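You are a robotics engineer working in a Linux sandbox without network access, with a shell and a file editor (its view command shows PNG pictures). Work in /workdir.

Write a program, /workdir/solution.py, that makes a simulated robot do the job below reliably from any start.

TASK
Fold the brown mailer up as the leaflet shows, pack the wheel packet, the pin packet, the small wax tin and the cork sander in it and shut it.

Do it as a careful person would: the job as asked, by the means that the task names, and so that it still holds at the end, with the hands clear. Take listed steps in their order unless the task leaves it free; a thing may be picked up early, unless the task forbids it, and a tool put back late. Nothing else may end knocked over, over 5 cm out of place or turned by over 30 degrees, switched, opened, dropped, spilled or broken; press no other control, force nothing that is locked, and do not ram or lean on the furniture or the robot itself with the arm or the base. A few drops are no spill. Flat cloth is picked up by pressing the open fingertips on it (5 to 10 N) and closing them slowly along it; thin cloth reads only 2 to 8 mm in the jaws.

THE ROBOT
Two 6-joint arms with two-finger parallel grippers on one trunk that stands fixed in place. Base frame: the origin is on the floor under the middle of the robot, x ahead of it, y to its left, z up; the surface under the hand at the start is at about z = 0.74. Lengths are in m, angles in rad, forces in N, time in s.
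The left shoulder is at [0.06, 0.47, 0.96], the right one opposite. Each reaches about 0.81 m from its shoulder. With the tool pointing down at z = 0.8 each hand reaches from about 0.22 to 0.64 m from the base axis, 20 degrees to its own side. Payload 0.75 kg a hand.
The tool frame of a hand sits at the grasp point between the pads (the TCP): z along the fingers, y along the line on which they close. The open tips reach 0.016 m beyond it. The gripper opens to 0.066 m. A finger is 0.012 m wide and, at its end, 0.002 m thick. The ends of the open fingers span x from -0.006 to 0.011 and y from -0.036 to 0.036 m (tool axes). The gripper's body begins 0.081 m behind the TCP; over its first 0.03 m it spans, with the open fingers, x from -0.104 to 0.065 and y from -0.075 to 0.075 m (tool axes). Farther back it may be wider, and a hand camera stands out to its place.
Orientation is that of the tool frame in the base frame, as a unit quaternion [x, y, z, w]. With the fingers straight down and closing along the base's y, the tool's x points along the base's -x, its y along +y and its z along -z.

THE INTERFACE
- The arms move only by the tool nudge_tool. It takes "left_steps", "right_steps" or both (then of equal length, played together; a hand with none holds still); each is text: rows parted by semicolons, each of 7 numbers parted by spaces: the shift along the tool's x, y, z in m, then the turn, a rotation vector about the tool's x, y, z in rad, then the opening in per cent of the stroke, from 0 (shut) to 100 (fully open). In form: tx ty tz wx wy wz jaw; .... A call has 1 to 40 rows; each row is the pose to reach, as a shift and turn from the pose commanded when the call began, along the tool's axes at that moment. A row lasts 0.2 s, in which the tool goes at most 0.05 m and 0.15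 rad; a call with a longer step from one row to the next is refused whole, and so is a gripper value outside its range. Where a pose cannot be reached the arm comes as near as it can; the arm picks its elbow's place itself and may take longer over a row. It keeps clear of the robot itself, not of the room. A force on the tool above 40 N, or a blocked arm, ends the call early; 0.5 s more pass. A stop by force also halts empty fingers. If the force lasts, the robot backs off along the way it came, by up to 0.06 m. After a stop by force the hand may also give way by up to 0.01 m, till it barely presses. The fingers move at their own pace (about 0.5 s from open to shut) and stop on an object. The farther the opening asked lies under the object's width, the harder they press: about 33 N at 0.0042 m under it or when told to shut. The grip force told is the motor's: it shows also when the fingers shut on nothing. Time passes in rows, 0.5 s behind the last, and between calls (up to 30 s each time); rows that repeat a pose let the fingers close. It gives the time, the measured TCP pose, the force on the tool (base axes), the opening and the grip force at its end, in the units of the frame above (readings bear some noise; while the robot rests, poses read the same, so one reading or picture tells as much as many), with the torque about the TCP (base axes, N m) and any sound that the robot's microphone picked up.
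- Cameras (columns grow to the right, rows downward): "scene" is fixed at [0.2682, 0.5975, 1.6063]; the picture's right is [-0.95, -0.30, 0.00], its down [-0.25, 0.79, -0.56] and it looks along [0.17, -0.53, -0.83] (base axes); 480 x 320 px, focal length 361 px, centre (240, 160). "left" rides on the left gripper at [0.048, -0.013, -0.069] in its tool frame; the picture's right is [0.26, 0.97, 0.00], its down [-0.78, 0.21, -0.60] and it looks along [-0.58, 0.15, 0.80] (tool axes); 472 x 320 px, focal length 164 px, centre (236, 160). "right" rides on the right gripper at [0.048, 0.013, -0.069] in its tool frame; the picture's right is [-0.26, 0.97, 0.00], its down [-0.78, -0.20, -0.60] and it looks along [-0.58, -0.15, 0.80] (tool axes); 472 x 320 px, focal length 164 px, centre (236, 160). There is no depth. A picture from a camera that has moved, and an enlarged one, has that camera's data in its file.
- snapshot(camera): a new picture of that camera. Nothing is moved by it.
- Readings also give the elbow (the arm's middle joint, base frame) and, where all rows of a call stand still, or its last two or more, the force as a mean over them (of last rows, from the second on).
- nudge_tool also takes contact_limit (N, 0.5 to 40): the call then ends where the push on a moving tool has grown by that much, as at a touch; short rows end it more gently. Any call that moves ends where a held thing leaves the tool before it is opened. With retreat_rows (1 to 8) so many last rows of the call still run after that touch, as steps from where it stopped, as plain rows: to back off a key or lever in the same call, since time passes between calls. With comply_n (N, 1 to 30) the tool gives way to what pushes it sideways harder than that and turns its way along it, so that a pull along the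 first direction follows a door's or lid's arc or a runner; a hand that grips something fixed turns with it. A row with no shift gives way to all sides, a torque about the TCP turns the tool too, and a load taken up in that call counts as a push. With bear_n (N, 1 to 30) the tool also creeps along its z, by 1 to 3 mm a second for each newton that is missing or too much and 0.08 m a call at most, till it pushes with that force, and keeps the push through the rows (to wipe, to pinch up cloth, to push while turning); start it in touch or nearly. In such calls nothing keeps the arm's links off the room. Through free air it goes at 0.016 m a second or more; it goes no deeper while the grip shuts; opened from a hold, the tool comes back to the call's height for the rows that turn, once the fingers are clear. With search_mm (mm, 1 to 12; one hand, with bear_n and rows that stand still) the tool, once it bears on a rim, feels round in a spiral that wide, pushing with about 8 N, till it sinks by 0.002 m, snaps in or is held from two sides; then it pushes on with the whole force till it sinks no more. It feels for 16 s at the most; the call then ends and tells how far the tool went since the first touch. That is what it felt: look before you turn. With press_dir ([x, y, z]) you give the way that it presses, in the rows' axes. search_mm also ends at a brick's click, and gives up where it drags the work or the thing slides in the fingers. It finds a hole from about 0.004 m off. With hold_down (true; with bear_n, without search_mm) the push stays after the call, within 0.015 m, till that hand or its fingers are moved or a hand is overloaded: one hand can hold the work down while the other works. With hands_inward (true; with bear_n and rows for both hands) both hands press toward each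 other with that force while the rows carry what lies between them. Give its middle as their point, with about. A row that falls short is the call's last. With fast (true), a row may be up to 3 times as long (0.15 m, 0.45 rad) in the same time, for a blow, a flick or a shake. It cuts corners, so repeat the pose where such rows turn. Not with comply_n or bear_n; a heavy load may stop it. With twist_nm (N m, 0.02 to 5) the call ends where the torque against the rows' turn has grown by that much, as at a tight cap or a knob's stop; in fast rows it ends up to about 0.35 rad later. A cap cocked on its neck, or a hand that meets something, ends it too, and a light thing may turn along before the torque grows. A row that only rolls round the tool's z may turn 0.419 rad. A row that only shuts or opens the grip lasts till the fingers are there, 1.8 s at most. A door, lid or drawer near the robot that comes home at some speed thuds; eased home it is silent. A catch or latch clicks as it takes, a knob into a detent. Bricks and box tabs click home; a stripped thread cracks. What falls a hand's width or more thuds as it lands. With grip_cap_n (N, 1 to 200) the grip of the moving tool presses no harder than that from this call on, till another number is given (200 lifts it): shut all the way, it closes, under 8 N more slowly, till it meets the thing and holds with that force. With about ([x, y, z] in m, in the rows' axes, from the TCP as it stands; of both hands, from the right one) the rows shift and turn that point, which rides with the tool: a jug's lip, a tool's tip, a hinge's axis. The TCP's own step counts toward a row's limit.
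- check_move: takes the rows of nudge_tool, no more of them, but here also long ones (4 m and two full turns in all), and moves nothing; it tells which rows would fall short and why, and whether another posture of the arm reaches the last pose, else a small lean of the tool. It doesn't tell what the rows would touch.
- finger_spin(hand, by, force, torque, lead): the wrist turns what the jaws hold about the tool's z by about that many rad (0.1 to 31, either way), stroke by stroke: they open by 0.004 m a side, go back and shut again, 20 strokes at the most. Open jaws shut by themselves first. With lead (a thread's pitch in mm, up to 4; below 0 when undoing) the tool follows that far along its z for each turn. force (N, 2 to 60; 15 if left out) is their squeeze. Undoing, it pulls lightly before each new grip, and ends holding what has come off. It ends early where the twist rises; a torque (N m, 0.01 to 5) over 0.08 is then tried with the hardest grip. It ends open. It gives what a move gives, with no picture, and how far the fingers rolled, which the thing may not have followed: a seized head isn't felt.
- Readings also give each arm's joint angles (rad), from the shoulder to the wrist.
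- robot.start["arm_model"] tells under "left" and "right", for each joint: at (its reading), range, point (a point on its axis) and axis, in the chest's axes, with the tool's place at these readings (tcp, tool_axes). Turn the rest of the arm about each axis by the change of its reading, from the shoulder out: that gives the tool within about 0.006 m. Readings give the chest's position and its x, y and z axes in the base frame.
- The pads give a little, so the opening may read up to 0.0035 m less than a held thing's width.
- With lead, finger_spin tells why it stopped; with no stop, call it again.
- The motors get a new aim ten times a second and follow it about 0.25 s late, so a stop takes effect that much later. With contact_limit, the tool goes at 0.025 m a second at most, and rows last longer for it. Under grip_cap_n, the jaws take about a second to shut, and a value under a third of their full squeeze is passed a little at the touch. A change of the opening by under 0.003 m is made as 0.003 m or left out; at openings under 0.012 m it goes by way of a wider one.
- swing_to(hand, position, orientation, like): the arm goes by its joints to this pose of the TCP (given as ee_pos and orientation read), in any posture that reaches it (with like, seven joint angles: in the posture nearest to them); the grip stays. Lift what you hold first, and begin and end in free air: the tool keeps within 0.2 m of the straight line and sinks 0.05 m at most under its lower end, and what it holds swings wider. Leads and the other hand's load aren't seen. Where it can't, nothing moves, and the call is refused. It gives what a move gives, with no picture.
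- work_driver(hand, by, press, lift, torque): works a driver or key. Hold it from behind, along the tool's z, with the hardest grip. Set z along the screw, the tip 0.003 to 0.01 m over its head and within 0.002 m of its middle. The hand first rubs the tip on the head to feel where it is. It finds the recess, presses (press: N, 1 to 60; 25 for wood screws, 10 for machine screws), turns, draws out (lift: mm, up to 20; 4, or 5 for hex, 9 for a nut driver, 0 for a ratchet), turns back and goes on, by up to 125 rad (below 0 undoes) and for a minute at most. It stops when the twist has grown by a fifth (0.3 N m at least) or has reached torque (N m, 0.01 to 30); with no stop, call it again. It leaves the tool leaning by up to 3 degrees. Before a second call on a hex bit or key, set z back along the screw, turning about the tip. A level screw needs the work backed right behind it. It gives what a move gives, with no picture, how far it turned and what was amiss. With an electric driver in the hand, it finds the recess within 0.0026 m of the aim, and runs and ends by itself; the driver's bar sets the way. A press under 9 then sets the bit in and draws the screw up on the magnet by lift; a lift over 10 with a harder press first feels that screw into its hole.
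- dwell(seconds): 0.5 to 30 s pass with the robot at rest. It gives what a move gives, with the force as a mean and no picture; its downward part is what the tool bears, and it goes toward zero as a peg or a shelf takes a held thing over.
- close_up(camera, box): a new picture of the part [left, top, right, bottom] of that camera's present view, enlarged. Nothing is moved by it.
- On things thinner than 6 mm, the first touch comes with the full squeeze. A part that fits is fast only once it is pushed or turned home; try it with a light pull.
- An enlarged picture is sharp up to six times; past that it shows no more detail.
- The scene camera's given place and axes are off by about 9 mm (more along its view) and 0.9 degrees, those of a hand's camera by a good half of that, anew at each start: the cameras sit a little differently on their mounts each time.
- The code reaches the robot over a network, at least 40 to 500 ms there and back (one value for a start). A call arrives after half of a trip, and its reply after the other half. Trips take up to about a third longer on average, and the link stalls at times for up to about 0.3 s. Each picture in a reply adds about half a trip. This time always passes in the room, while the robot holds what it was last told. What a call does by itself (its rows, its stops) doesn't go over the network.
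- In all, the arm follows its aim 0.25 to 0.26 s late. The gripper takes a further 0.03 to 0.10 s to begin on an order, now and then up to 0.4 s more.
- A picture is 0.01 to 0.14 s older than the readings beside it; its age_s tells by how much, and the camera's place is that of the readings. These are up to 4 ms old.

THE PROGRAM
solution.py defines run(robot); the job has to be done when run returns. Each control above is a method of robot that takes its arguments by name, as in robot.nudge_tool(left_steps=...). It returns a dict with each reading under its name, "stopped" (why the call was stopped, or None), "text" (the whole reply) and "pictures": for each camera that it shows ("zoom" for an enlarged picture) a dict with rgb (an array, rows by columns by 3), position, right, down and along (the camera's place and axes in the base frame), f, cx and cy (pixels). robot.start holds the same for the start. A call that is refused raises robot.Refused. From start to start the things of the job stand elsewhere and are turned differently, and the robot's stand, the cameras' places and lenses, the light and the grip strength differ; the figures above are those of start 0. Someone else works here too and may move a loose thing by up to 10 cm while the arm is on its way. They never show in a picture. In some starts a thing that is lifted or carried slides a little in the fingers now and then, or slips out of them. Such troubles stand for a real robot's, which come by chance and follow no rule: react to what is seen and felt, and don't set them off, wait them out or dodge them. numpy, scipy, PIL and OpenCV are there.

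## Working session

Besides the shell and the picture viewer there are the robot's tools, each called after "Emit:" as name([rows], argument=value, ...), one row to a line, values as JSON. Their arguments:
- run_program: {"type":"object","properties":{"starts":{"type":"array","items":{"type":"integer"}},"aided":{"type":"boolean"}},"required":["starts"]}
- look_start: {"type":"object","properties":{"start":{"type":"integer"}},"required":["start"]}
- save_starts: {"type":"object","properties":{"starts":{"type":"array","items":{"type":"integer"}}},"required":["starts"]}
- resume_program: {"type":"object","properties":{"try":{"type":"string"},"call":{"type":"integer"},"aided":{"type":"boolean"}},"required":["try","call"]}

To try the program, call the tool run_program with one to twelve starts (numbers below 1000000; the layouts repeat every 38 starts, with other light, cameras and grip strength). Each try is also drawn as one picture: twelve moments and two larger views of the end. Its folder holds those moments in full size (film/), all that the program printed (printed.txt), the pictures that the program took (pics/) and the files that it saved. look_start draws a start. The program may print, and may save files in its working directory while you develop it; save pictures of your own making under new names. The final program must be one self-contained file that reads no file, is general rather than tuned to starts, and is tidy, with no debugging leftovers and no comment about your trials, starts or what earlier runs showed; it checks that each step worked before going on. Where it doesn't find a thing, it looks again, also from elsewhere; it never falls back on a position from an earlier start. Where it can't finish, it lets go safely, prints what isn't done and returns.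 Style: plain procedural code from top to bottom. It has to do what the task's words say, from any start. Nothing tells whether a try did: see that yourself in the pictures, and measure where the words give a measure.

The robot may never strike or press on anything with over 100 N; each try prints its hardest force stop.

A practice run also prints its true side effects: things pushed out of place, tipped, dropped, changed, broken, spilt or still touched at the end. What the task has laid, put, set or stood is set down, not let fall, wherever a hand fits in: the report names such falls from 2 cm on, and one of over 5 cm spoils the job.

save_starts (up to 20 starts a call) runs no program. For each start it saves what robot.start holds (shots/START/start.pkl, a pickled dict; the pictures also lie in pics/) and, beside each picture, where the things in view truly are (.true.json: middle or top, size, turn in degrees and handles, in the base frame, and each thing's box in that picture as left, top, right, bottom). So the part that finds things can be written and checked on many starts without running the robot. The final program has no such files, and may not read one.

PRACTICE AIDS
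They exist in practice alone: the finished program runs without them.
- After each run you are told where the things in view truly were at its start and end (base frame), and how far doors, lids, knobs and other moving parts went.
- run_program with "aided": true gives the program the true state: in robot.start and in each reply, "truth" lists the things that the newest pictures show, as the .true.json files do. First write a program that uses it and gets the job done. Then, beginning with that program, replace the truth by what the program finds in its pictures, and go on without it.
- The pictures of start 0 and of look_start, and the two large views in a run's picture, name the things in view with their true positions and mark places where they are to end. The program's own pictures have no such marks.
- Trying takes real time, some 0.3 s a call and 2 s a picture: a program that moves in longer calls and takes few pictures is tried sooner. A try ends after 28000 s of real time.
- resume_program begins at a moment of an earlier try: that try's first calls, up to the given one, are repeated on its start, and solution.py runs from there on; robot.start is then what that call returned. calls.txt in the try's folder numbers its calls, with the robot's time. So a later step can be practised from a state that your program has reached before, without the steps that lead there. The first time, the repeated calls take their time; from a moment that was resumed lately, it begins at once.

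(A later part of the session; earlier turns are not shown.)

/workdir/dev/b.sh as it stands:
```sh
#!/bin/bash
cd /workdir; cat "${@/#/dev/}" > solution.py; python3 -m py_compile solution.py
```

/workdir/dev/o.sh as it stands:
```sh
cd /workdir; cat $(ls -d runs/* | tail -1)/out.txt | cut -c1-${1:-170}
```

Emit:
run_program(starts=[36], aided=true)

```text
start 36: the program ran to its end; ended at 317 s after 179 calls; force stops 0; side effects: none; picture: runs/040_start36/film.png
truly, at the start (base frame, m): brown mailer middle [0.33, 0.13, 0.741], turned -84.0 degrees; wheel packet middle [0.423, -0.206, 0.765], turned -6.0 degrees; brown mailer inside top [0.334, 0.13, 0.743], turned -84.0 degrees; pin packet middle [0.421, -0.278, 0.765], turned 7.0 degrees; small wax tin middle [0.329, -0.206, 0.765], turned -90.0 degrees; cork sander middle [0.329, -0.278, 0.765], turned -12.0 degrees; goods board middle [0.375, -0.24, 0.748], turned -90.0 degrees; brown mailer right outer wall middle [0.343, 0.008, 0.741], turned to -0.0 degrees (shut 90.0, open 0.0); brown mailer right back ear middle [0.426, 0.024, 0.741], turned to 0.0 degrees (shut 90.0, open 0.0); brown mailer back wall middle [0.416, 0.139, 0.741], turned to -0.0 degrees (shut 90.0, open 0.0); brown mailer right wall top middle [0.346, -0.024, 0.741], turned to 0.0 degrees (shut 90.0, open 0.0); brown mailer right front ear middle [0.258, 0.007, 0.741], turned to -0.0 degrees (shut 90.0, open 0.0); brown mailer front wall middle [0.246, 0.121, 0.741], turned to 0.0 degrees (shut 90.0, open 0.0); brown mailer right inner wall middle [0.35, -0.056, 0.741], turned to 0.0 degrees (shut 90.0, open 0.0); brown mailer right lid wing middle [0.51, 0.045, 0.741], turned to 0.0 degrees (shut 90.0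, open 0.0); brown mailer lid middle [0.499, 0.147, 0.741], turned to -0.0 degrees (shut 90.0, open 0.0)
truly, at the end (base frame, m): brown mailer middle [0.414, 0.303, 0.741], turned -104.0 degrees; wheel packet middle [0.423, -0.206, 0.765], turned -6.0 degrees; brown mailer inside top [0.418, 0.302, 0.743], turned -104.0 degrees; pin packet middle [0.421, -0.278, 0.765], turned 7.0 degrees; small wax tin middle [0.329, -0.206, 0.765], turned -90.0 degrees; cork sander middle [0.329, -0.278, 0.765], turned -12.0 degrees; brown mailer left front ear middle [0.387, 0.429, 0.769], turned to -1.1 degrees (shut 90.0, open 0.0); brown mailer left wall top middle [0.453, 0.453, 0.742], turned to -0.1 degrees (shut 90.0, open 0.0); brown mailer left lid wing middle [0.523, 0.382, 0.851], turned to 0.1 degrees (shut 90.0, open 0.0); brown mailer left inner wall middle [0.46, 0.484, 0.742], turned to 0.1 degrees (shut 90.0, open 0.0); brown mailer left outer wall middle [0.444, 0.422, 0.742], turned to 0.6 degrees (shut 90.0, open 0.0); brown mailer left back ear middle [0.503, 0.399, 0.768], turned to 1.8 degrees (shut 90.0, open 0.0); brown mailer front wall middle [0.359, 0.317, 0.77], turned to 88.7 degrees (shut 90.0, open 0.0); goods board middle [0.375, -0.24, 0.748], turned -90.0 degrees; brown mailer lid middle [0.497, 0.282, 0.851], turned to -0.3 degrees (shut 90.0, open 0.0); brown mailer back wall middle [0.476, 0.287, 0.77], turned to 75.1 degrees (shut 90.0, open 0.0)
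truly, parts that move: brown mailer right outer wall turns from 90 (shut) to 0 (open) degrees: -0 at the start, -0 to -0 on the way, -0 at the end; brown mailer right back ear turns from 90 (shut) to 0 (open) degrees: 0 at the start, 0 to 1.2 on the way, 1.2 at the end; brown mailer back wall turns from 90 (shut) to 0 (open) degrees: -0 at the start, -0.5 to 147.6 on the way, 75.1 at the end; brown mailer right wall top turns from 90 (shut) to 0 (open) degrees: 0 at the start, 0 to 0 on the way, 0 at the end; brown mailer right front ear turns from 90 (shut) to 0 (open) degrees: -0 at the start, -0 to 0.8 on the way, 0.7 at the end; brown mailer front wall turns from 90 (shut) to 0 (open) degrees: 0 at the start, -0.4 to 153.2 on the way, 88.7 at the end; brown mailer right inner wall turns from 90 (shut) to 0 (open) degrees: 0 at the start, 0 to 0 on the way, 0 at the end; brown mailer right lid wing turns from 90 (shut) to 0 (open) degrees: 0 at the start, 0 to 0 on the way, 0 at the end
```

```bash
cd /workdir; dev/o.sh 135
```

```text
#13 on l [-186.1   -0.8    2.7] F [-1.  0.  8.] g65.9 | box [0. 0. 2.] -84.0 0 
#14 dragged l [-178.     9.5    3.4] F [ 7.  5. 12.] g65.8 | box [15.  2.  2.] -83.0 0 
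   step 3.1
      A [-144.3   81.8   -1.1] B [-82.   81.1   1.9] [ 2. -0. 12.] g62.4 
      A [-132.4   80.7   32.4] B [-85.8  80.9   2.1] [-3. -3. 14.] g55.6 earBL=40
#34 off l [-101.2   79.1   58.7] F [1. 1. 1.] g55.0 | box [2. 4. 2.] -82.0 0 earBL=15
   step 2.7
      A [-140.5   79.4   -0.4] B [-82.5  79.8   1.6] [-2. -6. 15.] g58.0 earBL=15
      A [-128.5   78.    32.1] B [-91.5  78.3   2.3] [-1. -2. 14.] g47.5 earBL=56
#55 off l [-99.5  78.8  59.1] F [-1.  0.  2.] g46.3 | box [10.  3. 27.] -82.0 9 earBL=46
#58 at edge l [-110.6   82.3   20.1] F [-1. -3.  2.] g39.6 | box [-2. -9.  2.] -81.0 0 earBL=25
#60 gripped l [-110.2   82.8   19.8] F [-0. -3.  1.] g2.0 | box [ 3. -9.  2.] -81.0 0 earBL=43
#61 carried l [-111.7   80.2   19. ] F [ 3. -5.  1.] g2.0 | box [  3. -10.   3.] -90.0 1 earBL=42
#62 bend l [-76.9  81.5  25.6] F [-3. -5.  1.] g2.0 | box [  6. -11.   3.] -89.0 1 earBL=116 earBR=1
#63 bend l [-103.7   81.    25.8] F [ 1. -6.  0.] g2.0 | box [  3. -12.   4.] -90.0 1 earBL=62
#65 off l [-126.3   82.    71.3] F [ 0.  1. -3.] g23.9 | box [  3. -11.   2.] -90.0 0 earBL=59
#69 at edge l [-97.9  98.6  14.8] F [-2.  7. -3.] g27.0 | box [0. 0. 2.] -90.0 0 earBL=59
#71 gripped l [-97.4  98.3  14.6] F [-1.  7. -0.] g2.0 | box [ 5. -1.  3.] -90.0 1 earBL=59
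#72 bend l [-100.6   88.8   32.6] F [-1.  6. -1.] g2.2 | box [ 6. -4.  4.] -91.0 3 back=22 earBL=42
#73 bend l [-102.5   78.5   37.1] F [-0. -1.  4.] g2.7 | box [ 4. -9.  3.] -92.0 2 back=41 earBL=23
#74 bend l [-102.1   68.4   41.3] F [1. 2. 4.] g2.7 | box [  3. -12.   2.] -95.0 1 back=64 earBL=10 front=1
#75 bend l [-103.5   56.7   44.7] F [-1.  4. -2.] g2.2 | box [  2. -10.   2.] -96.0 1 back=86 earBL=7 front=1
#76 bend l [-104.2   44.3   43.4] F [-2.  5. -1.] g2.1 | box [  3. -10.   2.] -97.0 1 back=107 earBL=-2 front=1
#77 bend l [-102.9   37.9   40.6] F [-2.  3. -3.] g2.0 | box [  4. -10.   2.] -96.0 0 back=122 earBL=-18 front=1
#78 bend l [-101.    33.9   39.1] F [-2.  4. -2.] g2.0 | box [  5. -10.   2.] -96.0 0 back=132 earBL=-33 front=1
#79 bend l [-98.8  31.1  38. ] F [-2.  5.  0.] g2.0 | box [  5. -10.   1.] -95.0 0 back=139 earBL=-44 front=1
#80 bear l [-96.4  32.5  36.7] F [-3. -1. 17.] g2.1 | box [  4. -11.   2.] -97.0 0 back=143 earBL=-52 front=1
#81 bear l [-96.3  31.8  35.5] F [-3. -3. 22.] g2.1 | box [  4. -12.   2.] -98.0 0 back=145 earBL=-51 front=1
#82 bear l [-96.2  31.1  32.8] F [-6. -7. 28.] g2.5 | box [  4. -12.   1.] -98.0 0 back=148 earBL=-49 front=1
#84 bend l [-99.5  39.2  32.1] F [ 4. -4. 10.] g3.2 | box [  2. -13.   2.] -103.0 0 back=137 earBL=-22 front=1
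#85 bend l [-102.5   42.5   34.3] F [-1. -6. 16.] g2.2 | box [ -2. -16.   4.] -104.0 1 back=125 earBL=-12 earFL=1 front=1 outerL=2
#86 bend l [-103.2   50.    36.8] F [ 2. -3. 13.] g2.4 | box [ -2. -13.   5.] -103.0 2 back=113 earBL=-2 earFL=2 front=1 outerL=2
#87 bend l [-103.    61.3   39.4] F [ 2. -2. 14.] g2.1 | box [8. 6. 5.] -91.0 2 back=94 earFL=2 front=1 outerL=2
#89 off l [-147.    55.1   60.3] F [ 2. -2. -3.] g24.1 | box [8. 5. 1.] -90.0 0 back=85 earBL=2 earFL=1
#100 on l [-186.2    2.8    1.4] F [-1.  3.  9.] g65.5 | box [0. 0. 2.] -90.0 0 back=84 earBL=2 earFL=1 front=1
#101 dragged l [-185.9   -0.2   -0.5] F [ 1. -8.  5.] g65.9 | box [  3. -29.   2.] -108.0 0 back=77 earBL=2 earFL=1 front=1
   step 3.4
      A [-146.1  -79.4   -1.7] B [-82.1 -78.8   0.9] [-0. -6. 26.] g64.1 back=77 earBL=2 earFL=1
      A [-130.6  -77.8   33.5] B [-84.6 -77.8   2.4] [ 4. -6. 16.] g55.6 back=76 earBL=2 earFL=13
#124 off l [-99.2 -79.4  64. ] F [0. 0. 2.] g56.8 | box [-0.  1.  2.] -108.0 0 back=76 earBL=2 earFL=13
   step 3.6
      A [-144.2  -78.2   -1.8] B [-82.9 -78.2   1.1] [ 4. -4. 12.] g61.3 back=76 earBL=2 earFL=13
      A [-122.9  -78.2   36.8] B [-82.3 -77.    2.6] [ 3. -5. 12.] g53.1 back=76 earBL=2 earFL=63
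move cut short: stopped in row 3 (left hand): the held thing left the tool; the commanded pose is now the measured one
#144 off l [-96.9 -78.8  77.2] F [ 0. -0.  2.] g51.9 | box [1. 0. 1.] -107.0 0 back=76 earBL=2 earFL=29
#147 at edge l [-112.   -80.3   21. ] F [-4.  4. -4.] g39.1 | box [0. 0. 1.] -107.0 0 back=76 earBL=2 earFL=29
#149 gripped l [-111.1  -80.4   21.1] F [-2.  3. -0.] g2.0 | box [ 4. -1.  3.] -107.0 1 back=75 earBL=2 earFL=43
#150 bend l [-77.4 -82.5  26. ] F [-1. -4.  2.] g2.0 | box [-0. -5.  2.] -106.0 0 back=75 earBL=2 earFL=117 earFR=1 front=1
#151 bend l [-102.   -83.3   26.4] F [ 3. -4.  2.] g2.0 | box [ 6. -6.  2.] -107.0 1 back=75 earBL=2 earFL=63
#153 off l [-126.   -82.4   70.4] F [ 1. -0. -4.] g23.9 | box [ 6. -6.  1.] -107.0 0 back=75 earBL=2 earFL=59
#156 at edge l [-98.3 -97.6  13. ] F [ 2. -3.  4.] g27.0 | box [0. 0. 1.] -107.0 0 back=75 earBL=2 earFL=59 earFR=1
#158 gripped l [-98.  -97.   12.2] F [ 1. -2.  2.] g2.0 | box [2. 2. 2.] -106.0 1 back=75 earBL=2 earFL=59
#159 bend l [-100.   -88.4   29.3] F [ 2. -4.  4.] g2.2 | box [3. 5. 4.] -106.0 2 back=75 earBL=2 earFL=41 front=25
#160 bend l [-102.4  -79.4   36.9] F [ 4. -4.  4.] g2.4 | box [ 1. 10.  4.] -105.0 3 back=75 earBL=2 earFL=21 front=43
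#161 bend l [-103.5  -69.1   41.2] F [ 5. -4.  4.] g2.2 | box [-2. 12.  3.] -103.0 2 back=75 earBL=2 earFL=8 front=65
#162 bend l [-103.3  -57.8   42.2] F [ 4. -4.  4.] g2.2 | box [-1. 11.  2.] -102.0 1 back=75 earBL=2 earFL=4 front=86
#163 bend l [-103.1  -45.9   40.5] F [ 3. -4.  4.] g2.1 | box [-0. 11.  2.] -102.0 1 back=75 earBL=2 earFL=-6 front=107
#164 bend l [-103.4  -36.2   41.1] F [-3.  4. -1.] g2.0 | box [-0. 11.  4.] -103.0 2 back=75 earBL=2 earFL=-22 front=120
#165 bend l [-101.9  -32.7   40. ] F [-3.  5. -2.] g2.0 | box [-0. 11.  4.] -103.0 3 back=75 earBL=2 earFL=-36 front=129
#166 bend l [-100.2  -28.3   37.9] F [ 1. -2. -1.] g2.0 | box [ 1. 10.  4.] -104.0 3 back=75 earBL=2 earFL=-49 front=138
#167 bear l [-98.4 -24.1  30.1] F [ 0. -9. 20.] g2.1 | box [ 2. 12.  2.] -103.0 0 back=75 earBL=2 earFL=-55 front=146
#168 bear l [-98.5 -21.   27.7] F [-2. -3. 16.] g2.2 | box [ 1. 13.  1.] -103.0 0 back=75 earBL=2 earFL=-54 front=149
#169 bear l [-98.8 -18.4  24.3] F [-4. -4. 25.] g3.1 | box [ 1. 13.  1.] -103.0 0 back=75 earBL=2 earFL=-51 front=153
#171 bend l [-100.   -17.6   23.7] F [ 3.  3. 29.] g5.2 | box [ 3. 12.  3.] -104.0 1 back=75 earBL=2 earFL=-33 front=148 outerL=1
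#172 bend l [-101.2  -22.1   24.3] F [ 4.  4. 26.] g6.7 | box [3. 8. 3.] -105.0 1 back=75 earBL=2 earFL=-22 front=143 outerL=2
#173 bend l [-102.9  -30.1   28.9] F [ 3.  2. 30.] g7.6 | box [1. 9. 5.] -105.0 2 back=75 earBL=2 earFL=-5 front=127 outerL=2
#174 bend l [-102.5  -46.8   34.8] F [ 1. -2. 28.] g4.3 | box [ 1. 10.  5.] -105.0 2 back=75 earBL=2 earFL=-1 front=101 outerL=2
#176 off l [-145.1  -55.9   38.5] F [ 1. -1. -2.] g24.4 | box [ 1. 10.  1.] -104.0 0 back=75 earBL=2 earFL=-1 front=89
#179 up l [-150.5  -60.2  136.6] F [ 2. -1. -3.] g24.4 | box [0. 0. 1.] -104.0 0 back=75 earBL=2 earFL=-1 front=89
```

```bash
cd /workdir; ls; ls dev; cat dev/x.sh; wc -l dev/*.py
```

```text
__pycache__
dev
pics
runs
shots
solution.py
start0
arm.py
b.sh
base.py
clear.py
dbg.py
exp.py
exph.py
flatfit.py
head.py
kin.py
ld.py
mock.py
model.py
moves.py
o.sh
plot.py
sheet.py
top.py
x.sh
#!/bin/bash
cd /workdir; dev/b.sh head.py kin.py arm.py model.py dbg.py exph.py moves.py exp.py && python3 dev/mock.py ${1:-36}
  174 dev/arm.py
  139 dev/base.py
   38 dev/clear.py
   32 dev/dbg.py
   35 dev/exp.py
   33 dev/exph.py
   73 dev/flatfit.py
   24 dev/head.py
   51 dev/kin.py
    5 dev/ld.py
   60 dev/mock.py
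   46 dev/model.py
  151 dev/moves.py
   15 dev/plot.py
   16 dev/sheet.py
   14 dev/top.py
  906 total
```

```bash
cd /workdir/dev; cat head.py kin.py arm.py model.py
```

```text
import numpy as np
import cv2
from scipy.ndimage import map_coordinates
from scipy.spatial.transform import Rotation as Rot


def unit(v):
    v = np.asarray(v, float)
    return v / np.linalg.norm(v)


def rotv(v):
    return cv2.Rodrigues(np.asarray(v, float).reshape(3, 1))[0]


def turn_of(R):
    return Rot.from_matrix(R).as_rotvec()


def frame(z, y):
    """Tool axes with the fingers along z, closing as nearly as may be along y."""
    z = unit(z)
    y = unit(np.asarray(y, float) - z * np.dot(y, z))
    return np.column_stack([np.cross(y, z), y, z])


SIDE = {'left': 1, 'right': -1}
UPPER, FORE, HAND, BEND = 0.3059, 0.2999, 0.1999, 0.1962


def shoulder(h):
    return np.array([0.06, 0.47 * SIDE[h], 0.96])


def joints(h, p, R, flip=False):
    """Joint angles (six) for a TCP pose, or None when the wrist is out of reach."""
    w = p - HAND * R[:, 2] - shoulder(h)
    d = np.linalg.norm(w)
    if not 0.1 < d < UPPER + FORE - 0.001:
        return None
    az = np.arctan2(w[1], w[0])
    line = np.arctan2(np.hypot(w[0], w[1]), w[2])
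    upper = line - np.arccos((UPPER ** 2 + d * d - FORE ** 2) / (2 * UPPER * d))
    fore = line + np.arccos((FORE ** 2 + d * d - UPPER ** 2) / (2 * FORE * d))
    M = (rotv([0, 0, az]) @ rotv([0, fore, 0])).T @ R
    s = -1 if flip else 1
    roll = np.arctan2(s * M[1, 2], s * M[0, 2])
    pitch = s * np.arccos(np.clip(M[2, 2], -1, 1))
    spin = np.arctan2(s * M[2, 1], -s * M[2, 0])
    k = -SIDE[h]
    return np.array([k * az, upper - BEND, fore - upper + BEND, k * roll, pitch, k * spin])


def pose_of(h, q):
    k = -SIDE[h]
    A = rotv([0, 0, k * q[0]])
    F = A @ rotv([0, q[1] + q[2], 0])
    R = F @ rotv([0, 0, k * q[3]]) @ rotv([0, q[4], 0]) @ rotv([0, 0, k * q[5]])
    return shoulder(h) + UPPER * (A @ rotv([0, q[1] + BEND, 0]))[:, 2] + FORE * F[:, 2] + HAND * R[:, 2], R


def jacobian(h, q):
    """Rows: TCP shift and turn (base axes) for a turn of each joint."""
    p, R = pose_of(h, q)
    J = np.zeros((6, 6))
    for j in range(6):
        p1, R1 = pose_of(h, q + 1e-6 * np.eye(6)[j])
        M = R1 @ R.T
        J[:, j] = np.r_[p1 - p, M[2, 1], M[0, 2], M[1, 0]] / 1e-6
    return J


def weight(q):
    """Gravity's moment on the shoulder, in kg m."""
    return 0.741 * np.sin(q[1] + BEND) + 0.453 * np.sin(q[1] + q[2]) + 0.09 * np.sin(q[1] + q[2] + q[4] * np.cos(q[3]))


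TIP = np.array([0.0025, 0, 0.016])
UP = np.array([0, 0, 1.0])
STIFF = np.array([250.0, 265, 227, 30, 100, 30])
S = {}


class Trouble(Exception):
    pass


def note_readings(r):
    for h in SIDE:
        if h + '_ee_pos' in r:
            a = S[h]
            a['p'] = np.array(r[h + '_ee_pos'])
            a['R'] = Rot.from_quat(r[h + '_orientation']).as_matrix()
            a['q'] = np.delete(r[h + '_joint angles'], 2)
            a['q'][:3] += np.linalg.lstsq(jacobian(h, a['q'])[:3, :3], a['p'] - pose_of(h, a['q'])[0], rcond=0.05)[0]
            a['f'] = np.array(r.get(h + '_mean force', r[h + '_ft_force']))
            a['gap'] = r[h + '_finger_gap']
    return r


def call(name, **args):
    return note_readings(getattr(S['robot'], name)(**args))


def tip_pose(h, q):
    """Where the fingertips truly are at these joint readings."""
    p, R = pose_of(h, q + S[h]['off'])
    return p + R @ TIP + S[h]['bias'], R


def tip(h):
    return tip_pose(h, S[h]['q'])[0]


def aim(h):
    return tip_pose(h, S[h]['want'])


def reading_for(h, P, R):
    q = joints(h, P - R @ TIP - S[h]['bias'], R)
    return None if q is None else q - S[h]['off']


def lag(h, q, way):
    """How far the command must lead each joint as it moves this way (-1 to 1) against its friction."""
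    g = weight(q)
    friction = np.array([0.003, 0.003 + 0.019 * g, 0.007, 0.003, 0.005, 0.003])
    trim = S[h]['trim']
    return way * friction + np.array([0, 0.0 - 0.026 * g, -0.004, 0, 0, 0]) + np.where(way > 0, trim[0], trim[1]) * np.abs(way)


def settle(h):
    """Command the pose that the arm reads, so that the command is known again."""
    a = S[h]
    a['cmd'] = a['p'], a['R']
    call('swing_to', hand=h, position=a['p'].tolist(), orientation=Rot.from_matrix(a['R']).as_quat().tolist())
    a['want'] = a['q'].copy()


def begin(robot):
    S['robot'] = robot
    for h in SIDE:
        S[h] = dict(off=np.zeros(6), mount=np.zeros(6), way=np.zeros(6), trim=np.zeros((2, 6)), push=np.zeros(3), bias=np.zeros(3))
    note_readings(robot.start)
    call('dwell', seconds=0.5)
    for h in SIDE:
        settle(h)
        S[h]['jaw'] = min(100.0, round(S[h]['gap'] / 0.066 * 100 + 0.4))


def line(h, points, step=0.03, turn=0.1):
    """Joint rows that take the fingertips straight through points, each (place, axes, opening)."""
    p, R = aim(h)
    rows = []
    for p1, R1, jaw in points:
        w = turn_of(R.T @ R1)
        n = max(1, int(np.ceil(max(np.linalg.norm(p1 - p) / step, np.linalg.norm(w) / turn) - 1e-6)))
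        for k in range(1, n + 1):
            q = reading_for(h, p + (p1 - p) * k / n, R @ rotv(w * k / n))
            if q is None:
                raise Trouble('the %s arm cannot reach %s' % (h, np.round(p1, 3)))
            rows.append((q, jaw))
        p, R = p1, R1
    return rows


def sweep(h, q1, jaw, q0=None):
    """Joint rows that turn all joints evenly to q1."""
    q0 = S[h]['want'] if q0 is None else q0
    n = int(max(np.abs(q1 - q0).max() / 0.1, np.abs((q1 - q0)[[1, 2, 4]].sum()) / 0.1,
                np.linalg.norm(pose_of(h, q1)[0] - pose_of(h, q0)[0]) / 0.035)) + 1
    return [(q0 + (q1 - q0) * k / n, jaw) for k in range(1, n + 1)]


def play(rows, push=None, learn=False, **options):
    """Play joint rows of one or both arms; push is the force that a hand is to exert from now on."""
    n = max(len(v) for v in rows.values())
    poses = {}
    for h, v in rows.items():
        a = S[h]
        a['push'] = np.asarray((push or {}).get(h, np.zeros(3)), float)
        last, poses[h] = a['q'], []
        for q, jaw in v + [v[-1]] * (n - len(v)):
            a['way'] = np.clip(a['way'] + (q - last) / 0.0015, -1, 1)
            lead = lag(h, q, a['way'])
            if a['push'].any():
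                lead = lead + jacobian(h, q)[:3].T @ a['push'] / STIFF
            poses[h].append(pose_of(h, q + lead) + (jaw,))
            last = q
    steps = {h: [] for h in rows}
    for k in range(n):
        before = {h: steps[h][-1] if k else S[h]['cmd'] for h in rows}
        w = {h: turn_of(before[h][1].T @ poses[h][k][1]) for h in rows}
        m = int(max(max(np.linalg.norm(poses[h][k][0] - before[h][0]) / 0.048, np.linalg.norm(w[h]) / 0.145) for h in rows)) + 1
        for h in rows:
            p, R = before[h][:2]
            steps[h] += [(p + (poses[h][k][0] - p) * i / m, R @ rotv(w[h] * i / m), poses[h][k][2]) for i in range(1, m + 1)]
    start = {h: S[h]['q'] for h in rows}
    k = 0
    while k < len(steps[h]):
        end = min(k + 40, len(steps[h]))
        for h in rows:
            while any(np.linalg.norm(turn_of(S[h]['cmd'][1].T @ R)) > 2.8 for _, R, _ in steps[h][k:end]):
                end -= 1
        text = {}
        for h in rows:
            p0, R0 = S[h]['cmd']
            text[h + '_steps'] = ';'.join(' '.join('%.6f' % x for x in [*(R0.T @ (p - p0)), *turn_of(R0.T @ R), jaw])
                                          for p, R, jaw in steps[h][k:end])
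            S[h]['cmd'], S[h]['jaw'] = steps[h][end - 1][:2], steps[h][end - 1][2]
        r = call('nudge_tool', **text, **options)
        if r['stopped'] or 'out of reach' in r['text']:
            for h in rows:
                a = S[h]
                a['cmd'], a['want'], a['way'] = (a['p'], a['R']), a['q'].copy(), np.zeros(6)
            print('move cut short:', r['stopped'] or r['text'][r['text'].index('out of reach'):].split('\n')[0])
            return False
        k = end
    for h, v in rows.items():
        a = S[h]
        a['want'] = v[-1][0]
        if learn:
            moved = (np.abs(a['way']) > 0.99) & ((a['q'] - start[h]) * a['way'] > 0.004)
            miss = np.clip(a['want'] - a['q'], -0.01, 0.01) * moved
            a['trim'] += 0.6 * np.array([miss * (a['way'] > 0), miss * (a['way'] < 0)])
    return True


def go(h, P, R=None, jaw=None, step=0.03, turn=0.1, push=None, **options):
    point = np.asarray(P, float), aim(h)[1] if R is None else R, S[h]['jaw'] if jaw is None else jaw
    return play({h: line(h, [point], step, turn)}, push=None if push is None else {h: push}, **options)


def swing(h, P, R, jaw=None):
    q = reading_for(h, np.asarray(P, float), R)
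    if q is None:
        raise Trouble('the %s arm cannot reach %s' % (h, np.round(P, 3)))
    return play({h: sweep(h, q, S[h]['jaw'] if jaw is None else jaw)}, learn=True)


def grip(h, jaw, force=200):
    """Move only the fingers; gives the gap at which they come to rest."""
    S[h]['jaw'] = jaw
    for _ in range(4):
        gap = S[h]['gap']
        call('nudge_tool', **{h + '_steps': '0 0 0 0 0 0 %.1f' % jaw}, grip_cap_n=force)
        if abs(S[h]['gap'] - gap) < 0.001 or abs(S[h]['gap'] - 0.00066 * jaw) < 0.001:
            break
    return S[h]['gap']


# The blank, in mm: u to the right, v toward the lid. Each panel: parent, a point on its crease, crease direction, outline.
CARD = 3.0
TABLE = 0.74


def mirrored(half):
    return half + [(-u, v) for u, v in half[::-1]]


PANELS = {
    'base': (None, None, None, mirrored([(93.3, -56.5), (93.3, 56.5)])),
    'front': ('base', (0, -56.5), (-1, 0), mirrored([(4.2, -104.6), (8.8, -108.6), (11, -114.8), (89.9, -114.8), (89.9, -56.5)])),
    'back': ('base', (0, 56.5), (1, 0), mirrored([(89.9, 56.5), (89.9, 114.4)])),
    'lid': ('back', (0, 114.4), (1, 0), mirrored([(82.2, 114.4), (82.2, 224.6)])),
    'flap': ('lid', (0, 224.3), (1, 0), mirrored([(77.3, 224.6), (77.2, 254.2), (75.5, 262.9), (70.7, 270.4), (62.7, 275.2), (55, 276.7)])),
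}
EAR = [(89.9, 59.6), (137.8, 59.7), (141.8, 63.7), (141.8, 96.7), (117.6, 110.6), (89.9, 112.5)]
for tag, sign in (('R', 1), ('L', -1)):
    for name, parent, crease, outline in (
            ('outer', 'base', 93.3, [(93.3, -56.9), (99, -57.8), (151.3, -57.8), (151.3, 57.8), (99, 57.8), (93.3, 56.9)]),
            ('top', 'outer' + tag, 151.3, [(151.3, -53.7), (158, -53.5), (158, 53.5), (151.3, 53.7)]),
            ('inner', 'top' + tag, 158, [(158, -53.5), (213.5, -50.6), (213.5, 50.6), (158, 53.5)]),
            ('earF', 'front', 89.9, [(u, -v) for u, v in EAR[::-1]]),
            ('earB', 'back', 89.9, EAR),
            ('wing', 'lid', 81.9, [(82.2, 117.5), (91.2, 119), (98.8, 123), (106.5, 129.3), (114.6, 138.8), (123.3, 150.9),
                                   (130.4, 163.7), (130.4, 200.8), (82.2, 217.6)])):
        PANELS[name + tag] = (parent, (sign * crease, 0), (0, -sign), [(sign * u, v) for u, v in outline[::sign]])
SLOTS = [[(a * 84.2, b * 17.8), (a * 84.2, b * 41.4), (a * 88.9, b * 41.4), (a * 88.9, b * 17.8)][::a * b] for a in (1, -1) for b in (1, -1)]


def fold(angles):
    """Each panel's rotation and offset in the mailer's frame, for crease angles in degrees."""
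    out = {}
    for name, (parent, at, axis, _) in PANELS.items():
        if parent is None:
            out[name] = np.eye(3), np.zeros(3)
            continue
        R0, t0 = out[parent]
        c, s = np.cos(np.radians(angles.get(name, 0))), np.sin(np.radians(angles.get(name, 0)))
        x, y = axis
        R = np.array([[c + x * x * (1 - c), 0, y * s], [0, c + y * y * (1 - c), -x * s], [-y * s, x * s, c]])
        p = np.array([at[0], at[1], CARD / 2])
        out[name] = R0 @ R, t0 + R0 @ (p - R @ p)
    return out
```

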